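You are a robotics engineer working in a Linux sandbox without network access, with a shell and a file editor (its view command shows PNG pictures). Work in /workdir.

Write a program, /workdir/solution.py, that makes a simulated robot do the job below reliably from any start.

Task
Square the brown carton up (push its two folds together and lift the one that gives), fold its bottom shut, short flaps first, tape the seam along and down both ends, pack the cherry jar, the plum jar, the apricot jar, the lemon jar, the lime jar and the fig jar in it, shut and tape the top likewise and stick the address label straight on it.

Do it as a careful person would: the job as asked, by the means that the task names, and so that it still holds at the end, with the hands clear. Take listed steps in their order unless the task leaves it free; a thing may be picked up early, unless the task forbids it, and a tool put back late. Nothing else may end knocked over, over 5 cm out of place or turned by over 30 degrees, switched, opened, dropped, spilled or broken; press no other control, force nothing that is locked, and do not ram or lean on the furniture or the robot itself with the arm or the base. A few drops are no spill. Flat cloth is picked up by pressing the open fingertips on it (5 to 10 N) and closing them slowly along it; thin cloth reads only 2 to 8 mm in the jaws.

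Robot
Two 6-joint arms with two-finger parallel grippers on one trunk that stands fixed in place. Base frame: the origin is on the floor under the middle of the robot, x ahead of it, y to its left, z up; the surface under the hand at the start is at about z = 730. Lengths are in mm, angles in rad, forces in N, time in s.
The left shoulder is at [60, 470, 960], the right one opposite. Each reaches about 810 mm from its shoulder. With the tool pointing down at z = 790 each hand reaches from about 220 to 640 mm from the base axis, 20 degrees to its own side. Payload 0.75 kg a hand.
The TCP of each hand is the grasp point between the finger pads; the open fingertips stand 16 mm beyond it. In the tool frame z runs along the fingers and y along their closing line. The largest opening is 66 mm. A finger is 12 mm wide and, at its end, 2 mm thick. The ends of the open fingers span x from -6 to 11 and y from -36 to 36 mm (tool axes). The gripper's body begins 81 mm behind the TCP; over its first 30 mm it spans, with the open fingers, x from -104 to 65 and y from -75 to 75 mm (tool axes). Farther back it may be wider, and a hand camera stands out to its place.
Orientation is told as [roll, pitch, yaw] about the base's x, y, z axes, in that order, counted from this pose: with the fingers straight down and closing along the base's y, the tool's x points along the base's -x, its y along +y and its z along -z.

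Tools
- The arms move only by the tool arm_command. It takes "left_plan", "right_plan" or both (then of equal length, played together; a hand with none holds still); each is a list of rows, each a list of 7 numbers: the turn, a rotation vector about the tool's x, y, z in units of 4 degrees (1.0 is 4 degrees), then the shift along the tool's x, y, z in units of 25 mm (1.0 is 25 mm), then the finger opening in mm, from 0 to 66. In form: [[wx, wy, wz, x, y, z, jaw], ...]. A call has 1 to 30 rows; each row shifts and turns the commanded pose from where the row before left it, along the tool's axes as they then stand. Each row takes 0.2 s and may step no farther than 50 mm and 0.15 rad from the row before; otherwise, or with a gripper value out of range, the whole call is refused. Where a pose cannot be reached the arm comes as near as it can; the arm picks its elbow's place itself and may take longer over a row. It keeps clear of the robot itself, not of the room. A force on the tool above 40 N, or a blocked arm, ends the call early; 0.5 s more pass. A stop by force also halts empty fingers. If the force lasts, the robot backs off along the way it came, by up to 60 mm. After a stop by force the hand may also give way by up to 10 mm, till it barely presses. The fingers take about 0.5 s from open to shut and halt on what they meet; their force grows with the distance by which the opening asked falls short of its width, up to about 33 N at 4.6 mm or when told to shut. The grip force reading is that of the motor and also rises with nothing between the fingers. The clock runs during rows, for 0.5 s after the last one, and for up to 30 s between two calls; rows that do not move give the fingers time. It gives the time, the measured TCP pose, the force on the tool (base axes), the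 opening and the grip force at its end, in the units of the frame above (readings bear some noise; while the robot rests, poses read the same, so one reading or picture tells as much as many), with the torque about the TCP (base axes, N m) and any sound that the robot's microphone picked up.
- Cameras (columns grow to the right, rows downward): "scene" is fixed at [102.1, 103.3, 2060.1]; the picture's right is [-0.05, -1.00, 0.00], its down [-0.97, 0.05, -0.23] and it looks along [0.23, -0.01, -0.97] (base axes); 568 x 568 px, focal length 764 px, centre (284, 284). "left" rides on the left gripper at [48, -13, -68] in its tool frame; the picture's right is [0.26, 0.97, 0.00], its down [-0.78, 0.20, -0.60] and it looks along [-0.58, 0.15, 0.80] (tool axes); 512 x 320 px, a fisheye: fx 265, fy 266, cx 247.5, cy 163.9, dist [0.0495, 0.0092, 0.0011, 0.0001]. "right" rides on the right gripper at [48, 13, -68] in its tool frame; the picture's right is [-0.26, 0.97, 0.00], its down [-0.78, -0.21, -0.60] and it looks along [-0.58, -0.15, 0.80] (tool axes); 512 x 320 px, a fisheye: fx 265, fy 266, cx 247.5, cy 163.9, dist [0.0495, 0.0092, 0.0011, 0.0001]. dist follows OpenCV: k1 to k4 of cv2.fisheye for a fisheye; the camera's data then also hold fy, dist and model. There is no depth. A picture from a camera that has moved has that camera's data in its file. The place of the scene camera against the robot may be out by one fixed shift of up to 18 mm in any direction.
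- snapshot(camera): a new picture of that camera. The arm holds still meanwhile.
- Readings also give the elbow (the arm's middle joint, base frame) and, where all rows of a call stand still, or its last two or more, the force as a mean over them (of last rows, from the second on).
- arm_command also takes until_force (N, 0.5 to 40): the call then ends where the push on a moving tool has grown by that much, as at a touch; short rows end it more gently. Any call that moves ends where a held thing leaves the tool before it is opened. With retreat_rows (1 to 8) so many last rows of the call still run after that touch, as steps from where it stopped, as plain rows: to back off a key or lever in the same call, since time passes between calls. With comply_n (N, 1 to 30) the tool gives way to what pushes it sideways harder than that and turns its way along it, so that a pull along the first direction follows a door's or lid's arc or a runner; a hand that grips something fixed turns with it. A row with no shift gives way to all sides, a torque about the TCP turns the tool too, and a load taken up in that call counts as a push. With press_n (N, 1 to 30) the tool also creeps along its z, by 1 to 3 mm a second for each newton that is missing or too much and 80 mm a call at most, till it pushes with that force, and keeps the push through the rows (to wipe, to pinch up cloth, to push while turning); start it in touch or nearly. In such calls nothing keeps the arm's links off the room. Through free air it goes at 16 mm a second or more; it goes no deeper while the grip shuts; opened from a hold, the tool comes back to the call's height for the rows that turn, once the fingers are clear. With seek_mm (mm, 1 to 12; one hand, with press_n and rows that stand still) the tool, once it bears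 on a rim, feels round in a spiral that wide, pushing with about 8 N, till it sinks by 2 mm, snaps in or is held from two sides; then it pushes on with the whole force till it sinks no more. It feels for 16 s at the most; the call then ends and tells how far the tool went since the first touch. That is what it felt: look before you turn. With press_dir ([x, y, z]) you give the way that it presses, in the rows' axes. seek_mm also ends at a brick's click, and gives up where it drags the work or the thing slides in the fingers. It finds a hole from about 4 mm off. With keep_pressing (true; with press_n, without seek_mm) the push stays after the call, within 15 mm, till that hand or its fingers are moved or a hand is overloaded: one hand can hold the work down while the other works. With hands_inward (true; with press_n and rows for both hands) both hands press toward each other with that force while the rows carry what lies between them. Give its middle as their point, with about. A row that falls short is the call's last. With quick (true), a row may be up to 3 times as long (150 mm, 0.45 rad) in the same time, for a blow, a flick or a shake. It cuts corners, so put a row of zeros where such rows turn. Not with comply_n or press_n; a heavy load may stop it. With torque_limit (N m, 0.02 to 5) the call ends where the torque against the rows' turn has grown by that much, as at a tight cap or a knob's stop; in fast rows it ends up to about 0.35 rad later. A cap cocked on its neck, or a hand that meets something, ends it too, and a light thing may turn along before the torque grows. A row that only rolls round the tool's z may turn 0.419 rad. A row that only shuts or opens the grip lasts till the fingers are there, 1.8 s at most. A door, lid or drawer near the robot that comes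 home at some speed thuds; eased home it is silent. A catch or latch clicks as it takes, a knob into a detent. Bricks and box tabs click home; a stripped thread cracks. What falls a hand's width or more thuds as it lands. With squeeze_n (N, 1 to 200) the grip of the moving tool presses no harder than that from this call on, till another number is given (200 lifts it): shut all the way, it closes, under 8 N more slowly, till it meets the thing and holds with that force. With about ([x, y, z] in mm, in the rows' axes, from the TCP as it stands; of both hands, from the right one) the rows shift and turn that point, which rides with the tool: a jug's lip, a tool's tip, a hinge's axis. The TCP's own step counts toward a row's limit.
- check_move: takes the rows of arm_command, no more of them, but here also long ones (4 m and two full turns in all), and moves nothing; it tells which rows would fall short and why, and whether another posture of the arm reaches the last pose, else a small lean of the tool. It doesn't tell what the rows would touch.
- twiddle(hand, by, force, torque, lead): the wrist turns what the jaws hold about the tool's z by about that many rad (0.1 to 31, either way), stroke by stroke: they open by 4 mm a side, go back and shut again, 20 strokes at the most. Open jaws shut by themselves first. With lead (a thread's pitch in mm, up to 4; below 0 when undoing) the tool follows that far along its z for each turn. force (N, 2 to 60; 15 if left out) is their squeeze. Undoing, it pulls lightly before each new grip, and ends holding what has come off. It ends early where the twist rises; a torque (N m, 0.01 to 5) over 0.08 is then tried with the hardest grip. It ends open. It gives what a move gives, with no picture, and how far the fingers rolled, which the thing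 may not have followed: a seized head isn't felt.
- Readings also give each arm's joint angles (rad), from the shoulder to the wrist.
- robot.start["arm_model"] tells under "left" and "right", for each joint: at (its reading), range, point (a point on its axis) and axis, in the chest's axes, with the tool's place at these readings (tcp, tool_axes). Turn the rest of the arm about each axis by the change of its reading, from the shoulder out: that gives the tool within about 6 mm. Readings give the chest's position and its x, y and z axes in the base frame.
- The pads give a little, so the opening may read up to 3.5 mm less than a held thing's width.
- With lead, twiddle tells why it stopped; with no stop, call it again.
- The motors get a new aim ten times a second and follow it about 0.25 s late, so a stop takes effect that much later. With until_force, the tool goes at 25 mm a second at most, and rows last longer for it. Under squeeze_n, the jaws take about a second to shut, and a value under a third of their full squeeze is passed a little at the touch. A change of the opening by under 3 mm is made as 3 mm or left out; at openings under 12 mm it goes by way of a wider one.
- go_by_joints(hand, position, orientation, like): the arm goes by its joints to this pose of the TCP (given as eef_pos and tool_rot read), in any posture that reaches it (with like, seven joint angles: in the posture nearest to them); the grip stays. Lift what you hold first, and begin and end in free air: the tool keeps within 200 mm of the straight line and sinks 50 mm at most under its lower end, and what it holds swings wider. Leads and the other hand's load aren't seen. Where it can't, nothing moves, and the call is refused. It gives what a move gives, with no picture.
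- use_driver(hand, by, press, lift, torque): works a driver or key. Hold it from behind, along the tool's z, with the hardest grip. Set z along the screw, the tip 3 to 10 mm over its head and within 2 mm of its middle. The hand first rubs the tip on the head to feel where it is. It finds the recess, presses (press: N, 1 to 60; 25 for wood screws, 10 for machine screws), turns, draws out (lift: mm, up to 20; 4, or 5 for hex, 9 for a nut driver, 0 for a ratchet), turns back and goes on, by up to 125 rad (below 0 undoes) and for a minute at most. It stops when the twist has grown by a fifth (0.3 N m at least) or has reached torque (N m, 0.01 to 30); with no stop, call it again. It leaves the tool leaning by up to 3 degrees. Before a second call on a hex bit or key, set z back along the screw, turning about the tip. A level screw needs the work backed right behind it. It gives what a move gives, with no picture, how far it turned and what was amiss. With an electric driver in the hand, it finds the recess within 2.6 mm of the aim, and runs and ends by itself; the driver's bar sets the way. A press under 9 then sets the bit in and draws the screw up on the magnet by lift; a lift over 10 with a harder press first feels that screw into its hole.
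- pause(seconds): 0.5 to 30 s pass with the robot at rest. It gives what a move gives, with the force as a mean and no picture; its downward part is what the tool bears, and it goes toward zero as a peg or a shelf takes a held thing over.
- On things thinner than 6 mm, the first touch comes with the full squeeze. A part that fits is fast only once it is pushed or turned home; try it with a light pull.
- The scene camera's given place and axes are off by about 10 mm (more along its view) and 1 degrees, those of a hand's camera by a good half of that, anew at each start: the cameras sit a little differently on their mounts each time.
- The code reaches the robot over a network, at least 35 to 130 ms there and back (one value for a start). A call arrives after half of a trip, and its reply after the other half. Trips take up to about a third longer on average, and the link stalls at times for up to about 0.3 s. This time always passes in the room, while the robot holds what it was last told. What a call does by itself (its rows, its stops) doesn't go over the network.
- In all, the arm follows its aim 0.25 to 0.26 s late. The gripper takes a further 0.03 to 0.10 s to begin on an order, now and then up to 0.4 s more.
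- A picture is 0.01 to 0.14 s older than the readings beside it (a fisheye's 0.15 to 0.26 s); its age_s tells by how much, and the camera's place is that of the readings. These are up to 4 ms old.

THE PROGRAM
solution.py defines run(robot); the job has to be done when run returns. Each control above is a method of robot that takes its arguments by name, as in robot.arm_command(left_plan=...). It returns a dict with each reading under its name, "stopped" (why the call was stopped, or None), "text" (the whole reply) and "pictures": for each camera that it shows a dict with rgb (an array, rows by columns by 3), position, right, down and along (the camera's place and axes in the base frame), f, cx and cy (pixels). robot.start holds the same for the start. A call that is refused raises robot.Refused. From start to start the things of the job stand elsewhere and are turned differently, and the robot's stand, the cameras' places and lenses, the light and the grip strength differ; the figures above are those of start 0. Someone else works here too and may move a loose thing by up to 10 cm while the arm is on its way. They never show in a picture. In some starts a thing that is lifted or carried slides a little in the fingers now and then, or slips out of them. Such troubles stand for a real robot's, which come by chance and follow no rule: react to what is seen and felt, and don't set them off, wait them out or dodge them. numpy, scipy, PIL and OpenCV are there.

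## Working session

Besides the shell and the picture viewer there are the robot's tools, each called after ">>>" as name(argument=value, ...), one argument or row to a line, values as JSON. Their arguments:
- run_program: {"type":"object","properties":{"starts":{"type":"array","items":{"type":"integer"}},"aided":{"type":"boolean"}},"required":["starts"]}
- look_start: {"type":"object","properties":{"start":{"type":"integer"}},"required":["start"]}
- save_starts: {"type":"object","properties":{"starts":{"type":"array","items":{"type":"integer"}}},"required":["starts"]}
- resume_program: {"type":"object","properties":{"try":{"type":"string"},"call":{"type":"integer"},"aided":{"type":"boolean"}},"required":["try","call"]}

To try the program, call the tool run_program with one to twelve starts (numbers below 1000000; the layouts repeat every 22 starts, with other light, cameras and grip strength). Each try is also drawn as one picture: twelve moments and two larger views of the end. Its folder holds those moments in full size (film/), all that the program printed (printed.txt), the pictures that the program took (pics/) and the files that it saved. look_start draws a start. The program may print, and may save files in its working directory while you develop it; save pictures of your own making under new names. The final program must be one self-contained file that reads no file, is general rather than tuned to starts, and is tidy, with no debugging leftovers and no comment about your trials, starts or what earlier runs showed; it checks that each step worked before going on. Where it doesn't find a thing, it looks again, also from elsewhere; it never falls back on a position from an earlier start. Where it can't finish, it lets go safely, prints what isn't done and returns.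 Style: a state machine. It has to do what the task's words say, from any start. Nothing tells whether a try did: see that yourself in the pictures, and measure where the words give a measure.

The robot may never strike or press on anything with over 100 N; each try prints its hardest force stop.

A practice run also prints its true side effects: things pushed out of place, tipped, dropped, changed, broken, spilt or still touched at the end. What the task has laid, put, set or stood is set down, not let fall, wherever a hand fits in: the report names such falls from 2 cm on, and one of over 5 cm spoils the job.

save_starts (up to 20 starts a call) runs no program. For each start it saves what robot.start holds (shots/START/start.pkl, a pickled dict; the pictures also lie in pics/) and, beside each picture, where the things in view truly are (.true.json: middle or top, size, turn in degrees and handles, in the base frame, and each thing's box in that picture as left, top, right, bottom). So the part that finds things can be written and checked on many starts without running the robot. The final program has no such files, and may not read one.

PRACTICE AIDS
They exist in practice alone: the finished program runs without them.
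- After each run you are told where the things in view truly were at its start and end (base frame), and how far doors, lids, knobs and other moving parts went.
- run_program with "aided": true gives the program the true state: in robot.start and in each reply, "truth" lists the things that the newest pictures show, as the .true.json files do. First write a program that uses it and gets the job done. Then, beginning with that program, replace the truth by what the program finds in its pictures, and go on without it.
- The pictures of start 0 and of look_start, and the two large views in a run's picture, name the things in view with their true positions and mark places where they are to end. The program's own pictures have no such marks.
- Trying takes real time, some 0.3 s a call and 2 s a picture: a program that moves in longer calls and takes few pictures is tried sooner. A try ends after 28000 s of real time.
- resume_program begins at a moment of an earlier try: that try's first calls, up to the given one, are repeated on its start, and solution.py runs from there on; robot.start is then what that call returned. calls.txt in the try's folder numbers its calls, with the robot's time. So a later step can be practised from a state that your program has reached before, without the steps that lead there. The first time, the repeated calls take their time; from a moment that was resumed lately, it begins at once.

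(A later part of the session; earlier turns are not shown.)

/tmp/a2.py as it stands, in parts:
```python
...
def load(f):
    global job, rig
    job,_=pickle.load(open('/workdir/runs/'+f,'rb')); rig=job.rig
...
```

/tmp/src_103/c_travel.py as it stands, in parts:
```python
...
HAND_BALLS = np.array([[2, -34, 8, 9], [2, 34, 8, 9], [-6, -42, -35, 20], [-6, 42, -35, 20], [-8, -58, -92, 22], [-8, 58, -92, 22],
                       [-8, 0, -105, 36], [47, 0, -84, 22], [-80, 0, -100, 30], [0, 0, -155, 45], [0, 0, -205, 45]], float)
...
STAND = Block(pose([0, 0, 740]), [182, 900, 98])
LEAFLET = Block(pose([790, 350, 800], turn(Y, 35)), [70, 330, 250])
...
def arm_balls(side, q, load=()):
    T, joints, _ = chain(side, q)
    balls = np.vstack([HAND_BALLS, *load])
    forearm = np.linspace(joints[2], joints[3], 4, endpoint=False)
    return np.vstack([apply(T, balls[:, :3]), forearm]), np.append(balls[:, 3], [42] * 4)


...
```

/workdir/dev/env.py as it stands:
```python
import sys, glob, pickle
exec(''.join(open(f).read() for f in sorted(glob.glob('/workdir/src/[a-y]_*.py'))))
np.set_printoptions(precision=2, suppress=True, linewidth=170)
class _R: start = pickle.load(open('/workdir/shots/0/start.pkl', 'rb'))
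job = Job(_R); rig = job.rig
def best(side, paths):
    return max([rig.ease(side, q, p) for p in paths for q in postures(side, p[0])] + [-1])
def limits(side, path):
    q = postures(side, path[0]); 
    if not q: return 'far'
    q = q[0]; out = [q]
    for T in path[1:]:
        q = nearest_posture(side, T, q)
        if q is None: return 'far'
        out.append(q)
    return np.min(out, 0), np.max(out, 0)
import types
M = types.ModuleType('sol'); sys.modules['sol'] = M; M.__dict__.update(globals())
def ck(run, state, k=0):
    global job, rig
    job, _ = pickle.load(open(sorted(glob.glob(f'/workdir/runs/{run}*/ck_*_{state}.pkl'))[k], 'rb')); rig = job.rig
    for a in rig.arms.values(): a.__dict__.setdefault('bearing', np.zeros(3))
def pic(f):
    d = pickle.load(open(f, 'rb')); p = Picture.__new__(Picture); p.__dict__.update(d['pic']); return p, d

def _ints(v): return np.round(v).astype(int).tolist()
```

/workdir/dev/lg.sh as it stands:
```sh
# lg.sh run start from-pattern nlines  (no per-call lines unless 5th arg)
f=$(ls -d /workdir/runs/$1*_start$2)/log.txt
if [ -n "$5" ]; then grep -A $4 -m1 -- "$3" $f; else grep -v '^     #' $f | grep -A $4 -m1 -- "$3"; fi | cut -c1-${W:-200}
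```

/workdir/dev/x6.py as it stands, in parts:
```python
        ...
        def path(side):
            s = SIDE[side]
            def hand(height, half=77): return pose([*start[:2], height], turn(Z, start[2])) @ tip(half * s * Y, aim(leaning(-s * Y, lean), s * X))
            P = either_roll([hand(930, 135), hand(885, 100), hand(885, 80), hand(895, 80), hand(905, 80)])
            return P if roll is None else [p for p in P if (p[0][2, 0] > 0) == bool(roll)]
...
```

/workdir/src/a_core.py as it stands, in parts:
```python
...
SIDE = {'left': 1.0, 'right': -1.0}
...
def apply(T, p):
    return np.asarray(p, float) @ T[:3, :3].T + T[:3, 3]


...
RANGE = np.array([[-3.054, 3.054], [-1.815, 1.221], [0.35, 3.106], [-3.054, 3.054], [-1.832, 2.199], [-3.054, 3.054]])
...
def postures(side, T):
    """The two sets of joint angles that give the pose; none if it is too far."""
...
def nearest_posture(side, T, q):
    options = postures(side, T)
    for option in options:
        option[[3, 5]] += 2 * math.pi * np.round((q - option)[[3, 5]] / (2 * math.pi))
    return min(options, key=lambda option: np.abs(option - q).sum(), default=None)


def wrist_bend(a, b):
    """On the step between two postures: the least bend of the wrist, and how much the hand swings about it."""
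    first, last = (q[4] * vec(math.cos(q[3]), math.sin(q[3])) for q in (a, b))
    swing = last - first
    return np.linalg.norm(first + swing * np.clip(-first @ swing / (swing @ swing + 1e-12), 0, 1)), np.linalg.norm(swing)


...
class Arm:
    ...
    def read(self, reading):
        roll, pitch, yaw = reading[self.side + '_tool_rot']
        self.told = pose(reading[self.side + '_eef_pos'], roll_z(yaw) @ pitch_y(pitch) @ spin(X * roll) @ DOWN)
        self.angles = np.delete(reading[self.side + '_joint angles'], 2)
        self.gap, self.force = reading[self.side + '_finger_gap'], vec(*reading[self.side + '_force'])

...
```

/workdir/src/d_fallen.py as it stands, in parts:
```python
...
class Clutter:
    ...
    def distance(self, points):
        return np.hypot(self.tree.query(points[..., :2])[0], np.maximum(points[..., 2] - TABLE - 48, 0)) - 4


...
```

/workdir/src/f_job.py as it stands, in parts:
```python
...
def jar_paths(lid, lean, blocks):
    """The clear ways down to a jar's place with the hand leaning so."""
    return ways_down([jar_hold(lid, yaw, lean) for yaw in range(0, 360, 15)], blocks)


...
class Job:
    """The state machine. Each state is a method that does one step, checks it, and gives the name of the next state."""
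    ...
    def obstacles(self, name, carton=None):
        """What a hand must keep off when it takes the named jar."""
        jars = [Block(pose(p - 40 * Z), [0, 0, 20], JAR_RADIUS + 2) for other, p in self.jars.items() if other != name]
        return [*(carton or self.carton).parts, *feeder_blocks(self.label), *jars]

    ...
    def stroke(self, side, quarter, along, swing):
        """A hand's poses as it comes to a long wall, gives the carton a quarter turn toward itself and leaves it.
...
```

```bash
cd /workdir; cat > /tmp/k3.py <<'EOF'
exec(open('dev/env.py').read()); Job.lay=None
ck('104_start135','flip',0); job.tries=0
print({s: np.round(np.degrees(rig[s].offset),1) for s in SIDE}, job.carton.values)
def detail(side, path):
    out=[]
    for q in postures(side, path[0])[:1]:
        for T in path:
            last, q = q, nearest_posture(side, T, q)
            if q is None: out.append('far'); break
            qq = q - rig[side].offset
            pts, rad = arm_balls(side, qq, ())
            room = min(np.min(b.distance(pts) - rad) for b in (STAND, LEAFLET))
            m = np.minimum(qq - RANGE[:,0], RANGE[:,1]-qq)
            out.append(f"j{m.argmin()}:{m.min():.2f}/w{2*wrist_bend(last,q)[0]-0.1:.2f}/r{room:.0f}")
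    return out
for along in (6,25,45,-15):
    print(along, [[round(rig.best(side, job.stroke(side, 0, along, sw)),2) for sw in (0,5,-5,10,15)] for side in SIDE])
print(detail('left', job.stroke('left',0,6,0)))
print(detail('left', job.stroke('left',0,45,0)))
print(detail('right', job.stroke('right',0,45,0)))
print(RANGE)
EOF
timeout 500 python3 /tmp/k3.py; grep -v '^     #' runs/104_start135/log.txt | grep -A8 -m1 '^flip' | cut -c1-170; sed -n 1,12p runs/104_start135/log.txt | cut -c1-250
```

```text
{'left': array([-1.6, -0.4, -0.2,  6.1, -1.1,  1.5]), 'right': array([ 0.1,  0.1, -0.1, -2.2,  0.6,  2.7])} [339.    44.52  37.46  -1.46  85.    90.    85.    90.  ]
6 [[np.float64(0.07), np.float64(0.05), np.float64(0.07), np.float64(-0.01), np.float64(-0.05)], [np.float64(0.13), np.float64(0.2), np.float64(0.06), np.float64(0.25), np.float64(0.3)]]
25 [[np.float64(0.07), np.float64(0.07), np.float64(0.09), np.float64(0.07), np.float64(0.07)], [np.float64(0.06), np.float64(0.13), np.float64(-0.04), np.float64(0.2), np.float64(0.25)]]
45 [[np.float64(0.09), np.float64(0.08), np.float64(0.1), np.float64(0.07), np.float64(0.07)], [np.float64(-0.05), np.float64(0.05), -1.0, np.float64(0.13), np.float64(0.19)]]
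-15 [[np.float64(-0.03), np.float64(-0.1), np.float64(0.03), np.float64(-0.16), np.float64(-0.22)], [np.float64(0.2), np.float64(0.26), np.float64(0.14), np.float64(0.31), np.float64(0.34)]]
['j3:-0.02/w2.80/r19', 'j3:-0.03/w2.80/r-1', 'j3:-0.05/w3.00/r-2', 'j3:-0.05/w2.86/r18', 'j3:-0.20/w2.66/r43', 'j3:-0.35/w2.53/r57', 'j3:-0.51/w2.44/r59', 'j3:-0.65/w2.42/r56', 'j3:-0.79/w2.42/r51', 'j3:-0.91/w2.44/r50', 'j3:-1.02/w2.50/r57', 'j3:-1.11/w2.57/r38', 'j3:-1.10/w2.65/r23', 'j3:-1.17/w2.73/r20', 'j3:-1.26/w2.64/r56']
['j3:0.06/w2.81/r40', 'j3:0.06/w2.81/r-1', 'j3:0.05/w3.01/r-1', 'j3:0.05/w2.87/r19', 'j3:0.21/w2.59/r53', 'j3:0.35/w2.39/r77', 'j3:0.50/w2.26/r88', 'j2:0.54/w2.20/r90', 'j2:0.55/w2.20/r88', 'j2:0.55/w2.21/r84', 'j5:0.36/w2.27/r80', 'j5:0.10/w2.36/r70', 'j5:0.03/w2.48/r51', 'j5:0.01/w2.58/r49', 'j5:0.18/w2.48/r84']
['j1:0.05/w3.34/r170', 'j1:-0.05/w3.28/r146', 'j1:-0.03/w3.22/r149', 'j1:0.01/w3.22/r160', 'j1:0.16/w3.15/r197', 'j1:0.28/w3.06/r229', 'j1:0.38/w2.96/r239', 'j1:0.46/w2.84/r230', 'j1:0.52/w2.70/r218', 'j1:0.56/w2.55/r202', 'j1:0.58/w2.40/r176', 'j5:0.55/w2.27/r142', 'j5:0.50/w2.27/r130', 'j5:0.48/w2.30/r134', 'j5:0.58/w2.36/r163']
[[-3.05  3.05]
 [-1.81  1.22]
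 [ 0.35  3.11]
 [-3.05  3.05]
 [-1.83  2.2 ]
 [-3.05  3.05]]
flip @520
TROUBLE flip the left hand has no way to work at [247. 139. 933.] [2269, 908, 846]
  [821] at S[336,42,37,0,90,90,90,90] t[-0.0,0.0,917.02]
recover @521
  [830] look 524-530 [0.96] S[339,43,37,-1,56,90,85,90] err[2.1,-0.2,-0.1,-0.8,-34.1,-0.2,0.0,0.0]
flip @530
TROUBLE flip the left hand has no way to work at [248. 138. 933.] [2269, 908, 846]
  [830] at S[337,43,37,0,90,90,85,90] t[0.0,0.0,916.8]
recover @531
survey @0
     #4 l n19 lag[-256,31,75] 62d dq[14.4,-57.9,64.0,-5.7,-14.1,74.5] F[-11,3,-2] g66.0
     #4 r n19 lag[8,-367,56] 142d dq[-54.5,-64.8,58.3,63.4,-8.3,80.0] F[-1,-10,-1] g66.0
     #8 l n15 lag[104,293,-40] 101d dq[-17.5,-9.6,9.0,-50.5,12.1,-114.2] F[-8,5,0] g66.0
     #8 r n15 lag[2,166,38] 86d dq[11.6,17.9,-29.7,-28.4,-5.6,-86.5] F[2,8,-1] g66.0
     #12 l n10 lag[125,-65,41] 36d dq[-11.7,47.5,-87.7,-28.8,63.4,41.1] F[5,-3,-2] g66.0
     #12 r n10 lag[-67,62,21] 74d dq[17.0,33.6,-51.3,23.7,74.4,45.6] F[2,5,0] g66.0
     #16 l n23 lag[3,50,43] 157d dq[-17.4,-12.6,22.8,99.1,-6.3,50.5] F[-2,6,0] g66.0
     #16 r n23 lag[-67,-58,-72] 171d dq[22.8,-6.8,17.2,-120.3,-0.1,-39.8] F[-5,-3,-1] g66.0
     #20 l n17 lag[58,58,-18] 56d dq[-17.8,-27.4,49.2,23.7,-56.9,-64.2] F[-2,11,-2] g66.0
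     #20 r n17 lag[-62,124,59] 108d dq[11.5,-27.6,44.5,51.7,-62.9,69.2] F[-8,-3,-2] g66.0
     #24 l n12 lag[-11,-387,-115] 50d dq[48.1,67.7,-65.4,-34.1,2.7,11.1] F[4,-2,2] g66.0
```

```bash
cd /workdir; W=190 sh dev/lg.sh 104 131 '^pack @603' 100 all | grep -v "note: \[" | awk '!/^     #/ || /#6(3[0-9]|5[0-9]|6[0-9]|7[0-8])/' | head -75
```

```text
pack @603
  [964] at jar R e[2,2,6] 1d F[-8,-6,2] g66 S[339,11,45,0,-44,-43,-45,-42] t[-0.0,-0.01,843.99]
  [967] lifted R e[0,0,-1] 0d F[0,1,-6] g46 S[339,11,45,0,-42,-43,-45,-42] t[0.01,-0.01,843.84]
  [989] jar down R e[-2,0,4] 1d F[0,2,10] g46 S[339,12,45,0,-42,-43,-45,-42] t[0.0,-0.01,843.8]
  [999] look 624-630 [0.98] S[342,10,45,0,-44,-43,-45,-43] err[-0.2,-1.5,0.8,-0.3,-1.8,-0.8,-1.1,0.0]
pack @630
     #631 r n19 lag[-153,-218,215] 110d dq[3.6,-55.7,20.7,-50.9,32.3,-72.2] F[1,0,2] g66.0
     #632 r n1 lag[1,-4,-5] 1d dq[-0.6,0.1,1.1,0.8,-0.9,-0.1] F[-7,-2,1] g66.0
     #633 r n2 lag[2,2,24] 0d dq[-0.0,-2.3,-1.6,-2.1,3.0,3.6] F[2,1,3] g66.0
     #636 r n6 lag[-7,-29,23] 3d dq[-2.6,-4.9,3.7,-3.5,4.4,0.9] F[4,7,2] g66.0
TROUBLE pack a move was cut short: stopped in row 6 (right hand): the force on the tool passed its limit at 40 N (the readings are from after the stop); the comman [2342, 1749, 1700, 1705, 3
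  [1009] at R e[-1,0,1] 0d F[4,7,2] g66 S[343,11,44,0,-44,-43,-45,-42] t[0.0,-0.01,843.89]
recover @637
     #639 l n2 lag[2,0,13] 3d dq[-0.4,-1.4,-1.2,0.2,0.1,-0.9] F[3,-1,2] g65.8
  [1024] look 641-649 [0.98] S[342,10,45,0,-44,-43,-46,-43] err[-0.2,-1.5,0.8,-0.0,-1.8,-0.8,-1.8,0.0]
pack @649
     #650 r n19 lag[-148,-224,227] 110d dq[3.2,-57.1,22.2,-51.0,31.8,-73.9] F[1,-1,2] g66.0
     #651 r n1 lag[1,-4,-6] 1d dq[-0.4,0.6,-0.0,-0.3,0.1,0.1] F[7,3,-3] g66.0
     #652 r n1 lag[4,-1,19] 3d dq[-0.3,-2.8,1.0,0.2,-0.7,-0.5] F[-1,0,-3] g66.0
     #653 r n2 lag[12,1,55] 3d dq[-0.4,-5.9,-1.3,-2.4,2.5,4.2] F[2,1,2] g66.0
     #656 r n6 lag[3,-30,39] 1d dq[-3.3,-6.5,3.3,-4.0,4.6,2.8] F[-6,-6,19] g66.0
  [1035] at jar R e[8,2,19] 2d F[-6,-6,19] g66 S[336,27,41,0,-44,-43,-46,-42] t[-0.0,-0.01,843.92]
     #657 r n3 lag[-2,0,-11] 1d dq[0.1,1.2,-0.1,0.2,-0.4,-1.1] F[-8,-6,20] g43.7
     #658 r n6 lag[-3,30,-72] 2d dq[3.1,9.8,-2.0,6.8,-8.1,-8.0] F[1,1,-5] g43.7
  [1038] lifted R e[0,0,-4] 0d F[1,1,-5] g44 S[335,26,41,0,-44,-43,-46,-42] t[-0.01,-0.01,843.83]
     #659 r n7 lag[-63,0,27] 30d dq[0.1,-3.4,0.1,-3.4,19.4,-20.0] F[4,2,-5] g43.7
     #660 r n1 lag[14,1,35] 4d dq[-0.5,-3.1,-0.9,-0.3,-0.1,0.2] F[6,3,-4] g43.7
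     #661 r n1 lag[4,-3,27] 3d dq[-0.4,-3.6,1.3,0.5,-0.7,0.2] F[0,0,-4] g43.7
     #662 r n4 lag[10,-8,92] 4d dq[-1.2,-11.0,0.6,-8.1,4.1,9.6] F[-6,-3,2] g43.7
     #663 r n1 lag[6,2,14] 2d dq[-0.0,-1.4,-0.2,-0.2,-0.3,-0.4] F[-7,-4,5] g43.7
     #664 r n1 lag[8,-3,7] 2d dq[-0.5,-0.6,-0.2,0.5,-0.6,-1.0] F[-6,-2,8] g43.7
     #665 r n1 lag[6,-3,3] 1d dq[-0.5,-0.3,-0.2,-0.0,-0.1,-0.7] F[4,4,15] g43.7
     #666 r n4 lag[-11,-20,-5] 2d dq[-1.3,-1.9,4.3,-0.4,0.4,-2.3] F[9,10,4] g43.7
TROUBLE pack a move was cut short: stopped in row 4 (right hand): the force on the tool passed its limit at 40 N (the readings are from after the stop); the comman [2342, 1750, 1718, 398, 41
  [1047] at R e[0,0,0] 0d F[9,10,4] g44 S[336,27,41,0,-44,-43,-46,-42] t[-0.0,-0.01,843.94]
recover @667
     #669 l n2 lag[-1,0,-3] 0d dq[-0.1,0.0,0.5,0.3,-0.2,-0.0] F[-1,1,-2] g65.8
     #670 r n2 lag[5,4,0] 1d dq[-0.0,0.5,-0.8,1.1,-0.4,-0.6] F[7,7,-1] g43.7
     #671 r n12 lag[11,60,-150] 3d dq[5.5,21.3,-5.0,16.5,-14.0,-18.4] F[0,0,-5] g43.7
return_jar @671
     #672 r n7 lag[74,-24,106] 31d dq[-3.4,-12.3,-0.5,-3.9,-11.3,28.2] F[-5,-2,1] g43.7
     #673 r n1 lag[0,3,-1] 1d dq[0.2,0.7,-1.0,-0.3,0.7,0.4] F[-5,-3,1] g43.7
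     #674 r n1 lag[2,11,-8] 2d dq[0.8,1.7,-1.3,1.0,-0.9,-1.4] F[-6,-4,-1] g43.7
     #675 r n1 lag[1,10,-7] 1d dq[0.8,1.6,-1.4,0.5,-0.8,-0.4] F[-6,-4,0] g43.7
     #676 r n4 lag[4,5,53] 1d dq[0.3,-5.5,-1.9,-3.9,4.6,5.8] F[-5,-4,2] g43.7
     #677 r n4 lag[-2,-1,-7] 2d dq[-0.1,0.9,-0.3,-0.1,0.5,-2.4] F[0,6,2] g43.7
TROUBLE return_jar a move was cut short: stopped in row 4 (right hand): the force on the tool passed its limit at 40 N (the readings are from after the stop); the comman [1731, 1718, 398, 41
  [1060] at R e[0,0,0] 0d F[0,6,2] g44 S[335,26,41,0,-44,-43,-46,-42] t[0.0,-0.01,843.92]
recover @678
return_jar @682
  [1074] jar down R e[10,1,19] 2d F[-8,-9,23] g43 S[336,27,41,0,-44,-43,-46,-42] t[-0.0,-0.01,843.92]
  [1086] look 691-699 [0.98] S[334,25,42,0,-44,-43,-46,-43] err[-0.2,-2.6,1.0,-0.0,-1.8,-0.8,-1.8,0.0]
pack @699
```

```bash
cd /workdir; cat > /tmp/k4.py <<'EOF'
exec(open('dev/env.py').read()); Job.lay=None
job,_ = pickle.load(open('runs/104_start131/ck_649_pack.pkl','rb')); rig=job.rig
print({k: np.round(v) for k,v in job.jars.items()}, job.carton.values)
job2,_ = pickle.load(open('runs/104_start131/ck_671_return_jar.pkl','rb'))
side, path = job2.carried
T = path[-1]; print(side, T[:3,3], 'z', T[:3,2], 'y', T[:3,1], job2.missing)
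for P in path:
    pts = apply(P, HAND_BALLS[:,:3])
    print([f"{(b.distance(pts)-HAND_BALLS[:,3]).min():.0f}@{(b.distance(pts)-HAND_BALLS[:,3]).argmin()}" for b in job.obstacles(job2.missing)])
q = job2.rig['right'].goal
for P in path:
    q = nearest_posture('right', P, q); pts, rad = arm_balls('right', q)
    print(np.round(q,2), np.round(pts[-4:]).tolist(), (job.clutter.distance(pts)-rad).min())
EOF
timeout 200 python3 /tmp/k4.py; python3 - <<'EOF'
import pickle, sys
sys.path.insert(0,'/workdir/dev')
exec(open('/workdir/dev/env.py').read())
from PIL import Image
ims=[Image.fromarray(np.uint8(pic(f'/workdir/runs/104_start131/{n}.pkl')[0].rgb)) for n in ('p_637_scene','p_667_scene','p_678_scene')]
W=Image.new('RGB',(3*600,600))
for i,im in enumerate(ims): W.paste(im.crop((268,120,568,420)).resize((600,600),Image.LANCZOS),(600*i,0))
W.save('/workdir/v/a.png')
EOF
```

```text
{'plum': array([432., -90., 776.]), 'lemon': array([ 595., -125.,  776.])} [342.48  10.44  45.24  -0.04 -44.   -42.6  -45.85 -42.65]
right [433.42 -94.58 768.63] z [-0.17  0.65 -0.74] y [ 0.97  0.26 -0.  ] plum
['52@0', '128@1', '204@0', '75@0', '23@2', '173@1', '188@1', '115@3']
['52@0', '130@1', '206@0', '75@2', '33@7', '168@1', '184@1', '94@3']
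['46@0', '133@1', '207@0', '75@2', '26@7', '164@1', '180@1', '77@3']
['28@0', '127@1', '198@0', '72@4', '24@7', '154@1', '171@1', '70@5']
[0.49 0.61 1.55 0.89 1.   1.28] [[256.0, -366.0, 1171.0], [311.0, -337.0, 1129.0], [365.0, -308.0, 1086.0], [420.0, -279.0, 1044.0]] 62.19613605537437
[0.49 0.67 1.56 0.92 0.96 1.22] [[267.0, -360.0, 1157.0], [319.0, -333.0, 1111.0], [371.0, -305.0, 1065.0], [423.0, -277.0, 1018.0]] 32.21969407317587
[0.5  0.75 1.55 0.97 0.91 1.16] [[277.0, -351.0, 1140.0], [326.0, -324.0, 1090.0], [375.0, -297.0, 1040.0], [424.0, -270.0, 990.0]] -0.24588481168705556
[0.54 0.81 1.52 1.   0.87 1.15] [[281.0, -336.0, 1123.0], [328.0, -308.0, 1072.0], [375.0, -280.0, 1020.0], [421.0, -252.0, 969.0]] -22.41031864133705
```

View /workdir/v/a.png

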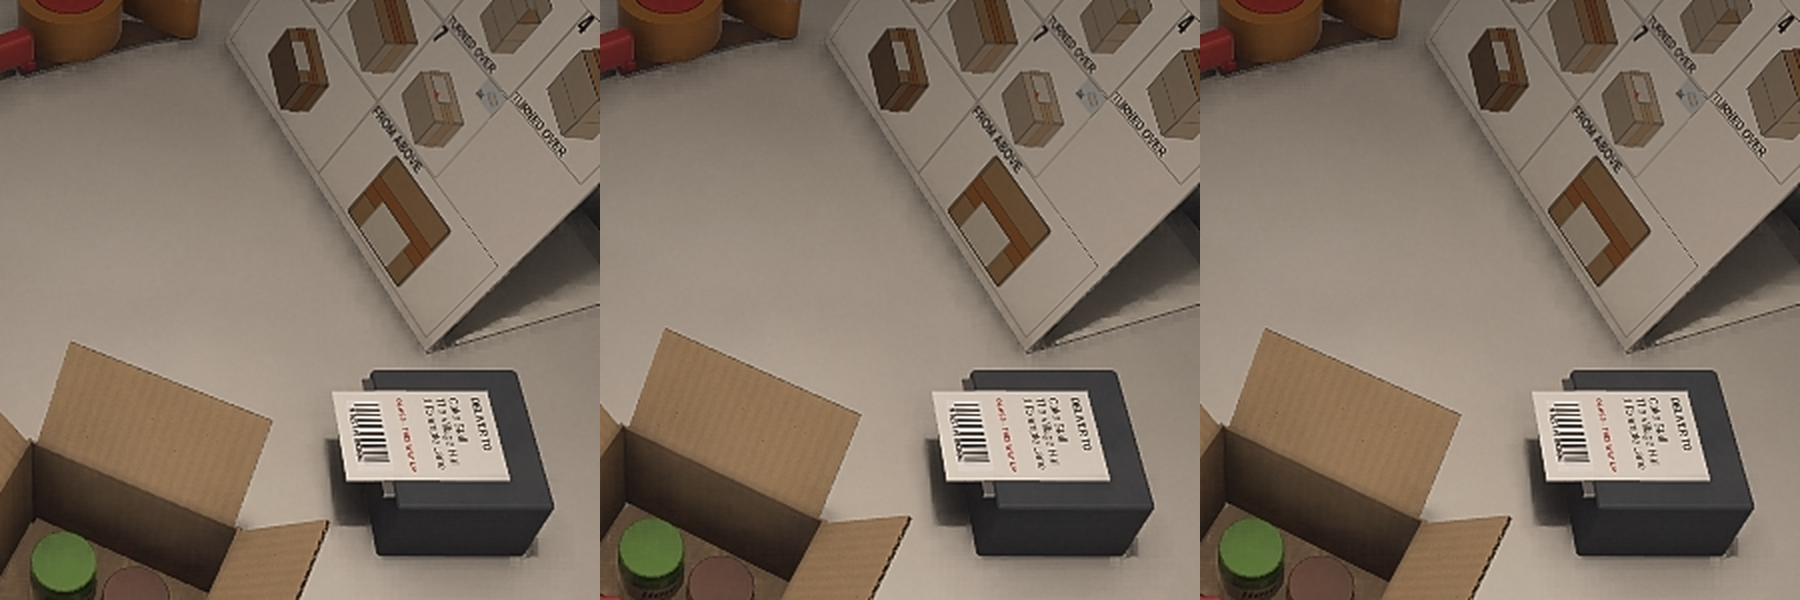

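```bash
cd /workdir; cat src/d_fallen.py; sed -n 268,293p src/f_job.py; grep -n "def bare_spots" -A22 src/*.py
```

```text
# ---------------------------------------------------------------- a jar that has slipped, and may lie on its side

JAR_ENDS = [(JAR_RADIUS - 1) * CIRCLE - depth * Z for depth in (0, JAR_HEIGHT)]


class Clutter:
    """The low things on the table that are no part of the job, as one obstacle: all that a picture shows beside the known blocks."""

    def __init__(self, picture, known):
        _, pale, points = table_view(picture, (120, -520), (860, 560))
        strange = ~pale & np.all([block.distance(points + 8 * Z) > 30 for block in known], axis=0)
        self.tree = KDTree(points[cv2.morphologyEx(strange.astype(np.uint8), cv2.MORPH_OPEN, np.ones((3, 3))) > 0][:, :2])

    def distance(self, points):
        return np.hypot(self.tree.query(points[..., :2])[0], np.maximum(points[..., 2] - TABLE - 48, 0)) - 4


def standing_pose(x, y, yaw):
    return pose(vec(x, y, LID_LEVEL), turn(Z, yaw))


def fallen_pose(x, y, yaw):
    """The pose of a jar that lies there with its lid toward a heading: in the middle of the lid, x down and z out of it."""
    return pose(vec(x, y, TABLE + JAR_RADIUS) + JAR_HEIGHT / 2 * level(yaw), turn(Z, yaw) @ turn(Y, 90))


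def is_tinted(colours, name):
    """From 0 to 1, how surely each pixel has a jar's colour."""
    tint, wanted = [(c - c.mean(-1, keepdims=True)) / (c.mean(-1, keepdims=True) + 0.05) for c in (colours, np.array(LID_COLOURS[name]))]
    along = tint @ unit(wanted)
    across = np.linalg.norm(tint - along[..., None] * unit(wanted), axis=2)
    return np.float32(np.clip((along - 1.5 * across - 0.5 * np.linalg.norm(wanted) + 0.19) / 0.12, 0, 1))


def lid_signs(view, jar):
    """How much a view speaks for the lid being where this pose has it: a dark groove runs below it, and no paper label."""
    eye = unit(apply(inv(jar), view.origin))
    rim = (JAR_RADIUS - 1) * CIRCLE[(CIRCLE @ unit(eye * (1, 1, 0)) > 0.4) & (CIRCLE[:, 0] < 0.1)]
    colours = sample(view.colours, np.array([view.project(apply(jar, rim - depth * Z)) for depth in range(3, 20)]))
    strength = np.log(np.ptp(colours, axis=2) + 0.05)
    groove = np.minimum(strength[:-6], strength[6:]) - strength[3:-3]
    paper = (colours[8:15].min(2) > 0.4) & (np.ptp(colours[8:15], axis=2) < 0.2)
    return (np.clip(np.median(groove, axis=1)[1:7].max(), -0.03, 0.1) - 0.2 * np.median(paper.mean(0))) * max(1 - 2 * abs(eye[2]), 0.1)


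def spot_loose(pictures, name, places, hiding):
    """The pose of a jar that stands or lies at one of the places, or None. What the hiding solids cover tells nothing."""
    def views_of(centre, reach, scale):
        views = [View(picture, centre, reach, scale) for picture in pictures]
        return [(view, (is_tinted(view.colours, name) - np.float32(0.25)) * (view.shown & (view.draw(hiding) == 0))) for view in views]

    def score(jar):
        total, ends = 0, [apply(jar, end) for end in JAR_ENDS]
        for view, tinted in views:
            image = view.draw([np.vstack(ends), ends[int(apply(inv(jar), view.origin)[2] < -JAR_HEIGHT / 2)]])
            total += view.area_support(image > 0, tinted) + 3 * view.edge_support(image)
        return total

    def fit(model, yaw):
        return model(*climb(lambda values: score(model(*values)), vec(*middle[:2], yaw), np.diag([3.0, 3, 6]), (1, 0.5, 0.2)))

    centre = places.mean(0)
    tints = [(view, np.maximum(tinted, 0)) for view, tinted in views_of(centre, np.abs(places - centre).max() + 90, 2)]
    blobs = [(view, cv2.blur(tinted, (22, 22)) - 1.5 * cv2.blur(tinted, (60, 60))) for view, tinted in tints]
    cover = sum(sample(blob, view.project(places)[None], cv2.BORDER_CONSTANT)[0] for view, blob in blobs)
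    if cover.max() < 0.12:
        return None
    middle = places[np.argmax(cover)]
    views = views_of(middle, 55, 0.7)
    jar = max([fit(standing_pose, 0), *[fit(fallen_pose, yaw) for yaw in range(0, 180, 30)]], key=score)
    turned = about(apply(jar, -JAR_HEIGHT / 2 * Z), Z, 180) @ jar
    return jar if jar[2, 2] > 0.5 else max((jar, turned), key=lambda jar: sum(lid_signs(view, jar) for view, _ in views))

    # ------------------------------------------------------------ handling jars

    def spot_jar(self, picture, name):
        """Where a picture shows a jar: at its old place or, if it has been moved, where no other one is known to be."""
        old, others = self.jars.get(name), [p for other, p in self.lids().items() if other != name]
        lid = old is not None and trace_lid(picture, old)
        if lid and lid_misfit(lid[1], name) < 1.5:
            return lid[0]
        strays = [(lid_misfit(colour, name), 0 if old is None else np.linalg.norm(p - old), p) for p, colour in find_lids(picture)
                  if all(np.linalg.norm(p - known) > 25 for known in others) and all(part.distance(p) > 10 for part in self.carton.parts[:1])]
        strays = [(misfit + distance / 300, p) for misfit, distance, p in strays if misfit < 1 and distance < 160]
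        return min(strays, key=lambda stray: stray[0], default=(0, None))[1]

    def find_jar(self, name):
        self.missing = name
        lid = self.search(lambda picture: self.spot_jar(picture, name), f'{name} jar', [self.jars.get(name, SWEEP[2]), *SWEEP, None])
        self.missing = None
        return lid

    def obstacles(self, name, carton=None):
        """What a hand must keep off when it takes the named jar."""
        jars = [Block(pose(p - 40 * Z), [0, 0, 20], JAR_RADIUS + 2) for other, p in self.jars.items() if other != name]
        return [*(carton or self.carton).parts, *feeder_blocks(self.label), *jars]

    def holds(self, lid, blocks):
src/b_jars.py:107:def bare_spots(picture):
src/b_jars.py-108-    """Places on the table, at the level of a lid, where the picture shows room for a jar."""
src/b_jars.py-109-    colours, pale, points = table_view(picture, (190, -350), (700, 430))
src/b_jars.py-110-    even = cv2.morphologyEx(np.log(colours.mean(2) + 0.1), cv2.MORPH_GRADIENT, np.ones((2, 2))) < 0.12
src/b_jars.py-111-    room = [5 * cv2.distanceTransform(np.pad(mask, 1).astype(np.uint8), cv2.DIST_L2, 5)[1:-1:3, 1:-1:3] for mask in (pale, even)]
src/b_jars.py-112-    return points[::3, ::3][(room[0] > 44) & (room[1] > 30)] + JAR_HEIGHT * Z
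src/b_jars.py-113-
src/b_jars.py-114-
src/b_jars.py-115-# ---------------------------------------------------------------- calibration
src/b_jars.py-116-
src/b_jars.py-117-JOINT_DOUBT = np.radians([1.5, 0.5, 0.7, 4.0, 0.7, 5.0])
src/b_jars.py-118-MOUNT_DOUBT = vec(5, 5, 12, 0.008, 0.008, 0.008)
src/b_jars.py-119-SCENE_DOUBT = vec(14, 14, 24, 0.016, 0.016, 0.016)
src/b_jars.py-120-FINGER_CORNERS = {'left': np.array([[8, -35, 16], [8, 32.5, 16]]), 'right': np.array([[8, -32.5, 16], [8, 35, 16]])}
src/b_jars.py-121-
src/b_jars.py-122-
src/b_jars.py-123-def finger_corners(pictures):
src/b_jars.py-124-    """The pixels of the open fingers' far corners. The fingers are what stays dark in all of a hand's pictures."""
src/b_jars.py-125-    light = np.max([balanced(picture).max(2) for picture in pictures], axis=0)
src/b_jars.py-126-    light = cv2.resize(cv2.GaussianBlur(light, (0, 0), 0.7), None, fx=4, fy=4, interpolation=cv2.INTER_LINEAR)
src/b_jars.py-127-    dark = cv2.morphologyEx((light < 0.6 * np.median(light[:600, 700:1300])).astype(np.uint8), cv2.MORPH_OPEN, np.ones((3, 3)))
src/b_jars.py-128-    _, parts = cv2.connectedComponents(dark)
src/b_jars.py-129-    corners = []
```

```bash
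cd /workdir; cat > /tmp/k5.py <<'EOF'
exec(open('dev/env.py').read()); Job.lay=None
import os
for run in sys.argv[1:]:
    seen=set(); out=[]
    for f in sorted(glob.glob(f'runs/{run}/ck_*_pack.pkl')+glob.glob(f'runs/{run}/ck_*_make_room.pkl'), key=lambda f:int(f.split('_')[-2 if 'pack' in f else -3])):
        try: job,_ = pickle.load(open(f,'rb'))
        except Exception as e: print(e); break
        rig=job.rig
        if getattr(job,'clutter',None) is None: break
        for name,p in job.jars.items():
            key=(name,*np.round(p[:2]/15))
            if key in seen: continue
            seen.add(key)
            b = job.obstacles(name)
            n = [(len(jar_paths(p, lean, b)), len(jar_paths(p, lean, [*b, job.clutter]))) for lean in (-6,-14,28,-42)]
            if any(y < 0.7*x for x,y in n): out.append(f"{name}{np.round(p[:2]).astype(int).tolist()} d{job.clutter.distance(p-40*Z):.0f} {n}")
    print(run, len(seen), *out, sep='\n   ' if out else ' ')
EOF
timeout 550 python3 /tmp/k5.py $(ls -d runs/104_start* | xargs -n1 basename)
```

```text
104_start131
   16
   cherry[663, 273] d73 [(24, 24), (24, 24), (24, 24), (19, 11)]
   plum[319, -44] d73 [(24, 24), (24, 24), (24, 24), (20, 6)]
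   lemon[430, -84] d63 [(24, 24), (24, 24), (24, 24), (16, 6)]
   fig[526, -88] d59 [(24, 24), (24, 24), (24, 24), (16, 5)]
   lemon[595, -125] d42 [(24, 17), (24, 14), (24, 15), (15, 0)]
   plum[430, -95] d51 [(24, 24), (24, 22), (24, 24), (19, 7)]
   lime[535, -5] d141 [(20, 20), (18, 18), (16, 16), (3, 2)]
   plum[505, -125] d31 [(10, 3), (11, 0), (11, 3), (9, 0)]
   lemon[535, -80] d66 [(10, 10), (11, 11), (12, 12), (10, 2)]
104_start132
   12
   plum[299, -178] d100 [(24, 24), (24, 24), (24, 24), (18, 7)]
   fig[441, -188] d128 [(24, 24), (24, 24), (24, 24), (12, 7)]
   cherry[370, -215] d101 [(24, 24), (24, 24), (24, 24), (12, 7)]
   lime[565, -200] d133 [(9, 9), (10, 10), (7, 7), (6, 3)]
   plum[315, -202] d114 [(3, 3), (6, 6), (5, 5), (10, 1)]
   plum[505, -260] d53 [(24, 24), (24, 24), (24, 24), (13, 2)]
   lemon[535, 160] d141 [(11, 11), (11, 11), (11, 11), (13, 9)]
   lime[580, -305] d77 [(24, 24), (24, 24), (24, 24), (21, 12)]
104_start133
   14
   plum[271, -180] d82 [(24, 24), (24, 24), (24, 24), (19, 10)]
   apricot[585, -262] d104 [(24, 24), (24, 24), (19, 19), (15, 9)]
   lemon[445, -215] d99 [(24, 24), (24, 24), (23, 23), (10, 4)]
   cherry[235, -245] d42 [(16, 9), (15, 7), (15, 10), (13, 0)]
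   lemon[436, -221] d96 [(18, 18), (16, 16), (14, 14), (9, 2)]
   plum[235, -245] d42 [(20, 11), (16, 7), (15, 10), (16, 2)]
   lemon[436, -216] d100 [(19, 19), (16, 16), (15, 15), (11, 4)]
   lemon[370, -245] d71 [(19, 19), (19, 19), (16, 16), (14, 5)]
104_start134
   11
   plum[288, -220] d89 [(24, 24), (24, 24), (24, 24), (18, 3)]
   lemon[390, -188] d128 [(24, 24), (24, 24), (24, 24), (14, 8)]
   fig[486, -200] d111 [(24, 24), (24, 24), (21, 21), (14, 9)]
   plum[270, -244] d71 [(17, 17), (16, 16), (15, 15), (15, 2)]
   lemon[389, -187] d129 [(2, 2), (10, 10), (2, 2), (9, 3)]
   lemon[610, -305] d100 [(24, 24), (24, 24), (24, 24), (17, 7)]
104_start135
   11
   cherry[282, -5] d52 [(24, 24), (24, 22), (24, 24), (22, 5)]
   plum[322, -185] d52 [(24, 24), (24, 17), (24, 24), (23, 1)]
   apricot[596, 173] d53 [(24, 24), (24, 18), (24, 24), (24, 8)]
   fig[510, -194] d52 [(24, 24), (24, 17), (20, 20), (15, 1)]
   lemon[475, -125] d51 [(24, 24), (24, 22), (22, 22), (10, 3)]
   cherry[250, -200] d45 [(24, 20), (24, 16), (24, 20), (16, 0)]
   lime[430, -185] d42 [(24, 17), (24, 14), (24, 17), (9, 1)]
   lime[580, -215] d53 [(10, 10), (9, 9), (7, 7), (5, 0)]
   lemon[580, -290] d52 [(24, 24), (24, 22), (24, 24), (13, 0)]
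104_start136
   10
   plum[322, -94] d123 [(24, 24), (24, 24), (24, 24), (16, 11)]
   lemon[267, -245] d63 [(24, 24), (24, 24), (24, 24), (19, 3)]
   lime[349, -214] d105 [(24, 24), (24, 24), (24, 24), (14, 6)]
   plum[430, -275] d46 [(24, 21), (24, 16), (24, 22), (15, 1)]
   cherry[565, 130] d88 [(13, 13), (12, 12), (13, 13), (12, 7)]
   cherry[520, 190] d133 [(17, 17), (13, 13), (13, 13), (13, 8)]
104_start137
   14
   fig[292, -191] d99 [(24, 24), (24, 24), (24, 24), (21, 12)]
   apricot[400, -185] d131 [(24, 24), (24, 24), (24, 24), (12, 7)]
   plum[235, 205] d46 [(24, 20), (24, 16), (24, 18), (24, 9)]
   plum[227, 212] d38 [(18, 9), (18, 6), (19, 8), (14, 1)]
   plum[295, 250] d106 [(20, 20), (16, 16), (16, 16), (15, 6)]
   lime[533, -222] d105 [(24, 24), (22, 22), (20, 20), (11, 7)]
   lime[550, -206] d128 [(11, 11), (12, 12), (8, 8), (9, 6)]
   fig[355, -215] d102 [(7, 7), (10, 10), (7, 7), (13, 6)]
104_start138
   13
   cherry[319, -32] d122 [(24, 24), (24, 24), (24, 24), (19, 12)]
   fig[325, -200] d118 [(24, 24), (24, 24), (24, 24), (21, 9)]
   lemon[535, -200] d124 [(12, 12), (12, 12), (8, 8), (8, 5)]
   lime[595, 250] d119 [(24, 24), (24, 24), (24, 24), (23, 15)]
   plum[565, 145] d131 [(20, 20), (19, 19), (20, 20), (13, 9)]
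104_start139
   11
   cherry[340, -256] d71 [(24, 24), (24, 24), (24, 24), (20, 7)]
   apricot[571, 178] d95 [(24, 24), (24, 24), (24, 24), (24, 14)]
   lemon[440, -202] d118 [(24, 24), (24, 24), (24, 24), (12, 7)]
   lime[565, -260] d91 [(8, 8), (8, 8), (6, 6), (7, 2)]
   plum[355, -275] d47 [(21, 21), (20, 16), (21, 21), (15, 1)]
   lemon[400, -217] d99 [(11, 11), (12, 12), (14, 14), (9, 2)]
   lemon[490, -260] d56 [(24, 24), (24, 24), (22, 22), (8, 1)]
104_start140
   13
   cherry[573, 150] d68 [(24, 24), (24, 24), (24, 24), (21, 13)]
   fig[390, -216] d100 [(24, 24), (24, 24), (24, 24), (19, 12)]
   plum[475, -185] d131 [(24, 24), (24, 24), (20, 20), (10, 6)]
   apricot[310, -200] d117 [(24, 24), (24, 24), (24, 24), (15, 5)]
   lemon[505, -275] d45 [(24, 19), (24, 16), (24, 21), (15, 3)]
   apricot[305, -199] d116 [(7, 7), (9, 9), (9, 9), (9, 1)]
   apricot[535, -200] d126 [(8, 8), (8, 8), (6, 6), (4, 0)]
   fig[475, -230] d86 [(24, 24), (22, 22), (23, 23), (13, 6)]
104_start141
   12
   plum[584, 4] d92 [(24, 24), (24, 24), (24, 24), (14, 9)]
   lemon[433, -197] d92 [(14, 14), (14, 14), (9, 9), (9, 6)]
   lime[574, 170] d100 [(24, 24), (24, 24), (24, 24), (22, 14)]
   fig[328, -168] d129 [(24, 24), (24, 24), (24, 24), (18, 11)]
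   fig[351, -236] d82 [(24, 24), (24, 24), (24, 24), (20, 10)]
   cherry[265, -200] d66 [(24, 24), (24, 24), (24, 24), (21, 9)]
   plum[595, 250] d69 [(24, 24), (24, 24), (24, 24), (19, 11)]
104_start142
   13
   plum[339, -230] d90 [(24, 24), (24, 24), (24, 24), (20, 7)]
   lemon[286, -158] d87 [(24, 24), (24, 24), (24, 24), (22, 12)]
   lime[498, -194] d122 [(24, 24), (24, 24), (20, 20), (11, 6)]
   lemon[250, -215] d51 [(24, 24), (24, 20), (24, 24), (22, 5)]
   cherry[610, 130] d86 [(21, 21), (21, 21), (23, 23), (13, 8)]
   lemon[258, -226] d59 [(15, 15), (14, 14), (15, 15), (14, 1)]
   lemon[325, -260] d58 [(20, 20), (19, 19), (22, 22), (15, 2)]
```

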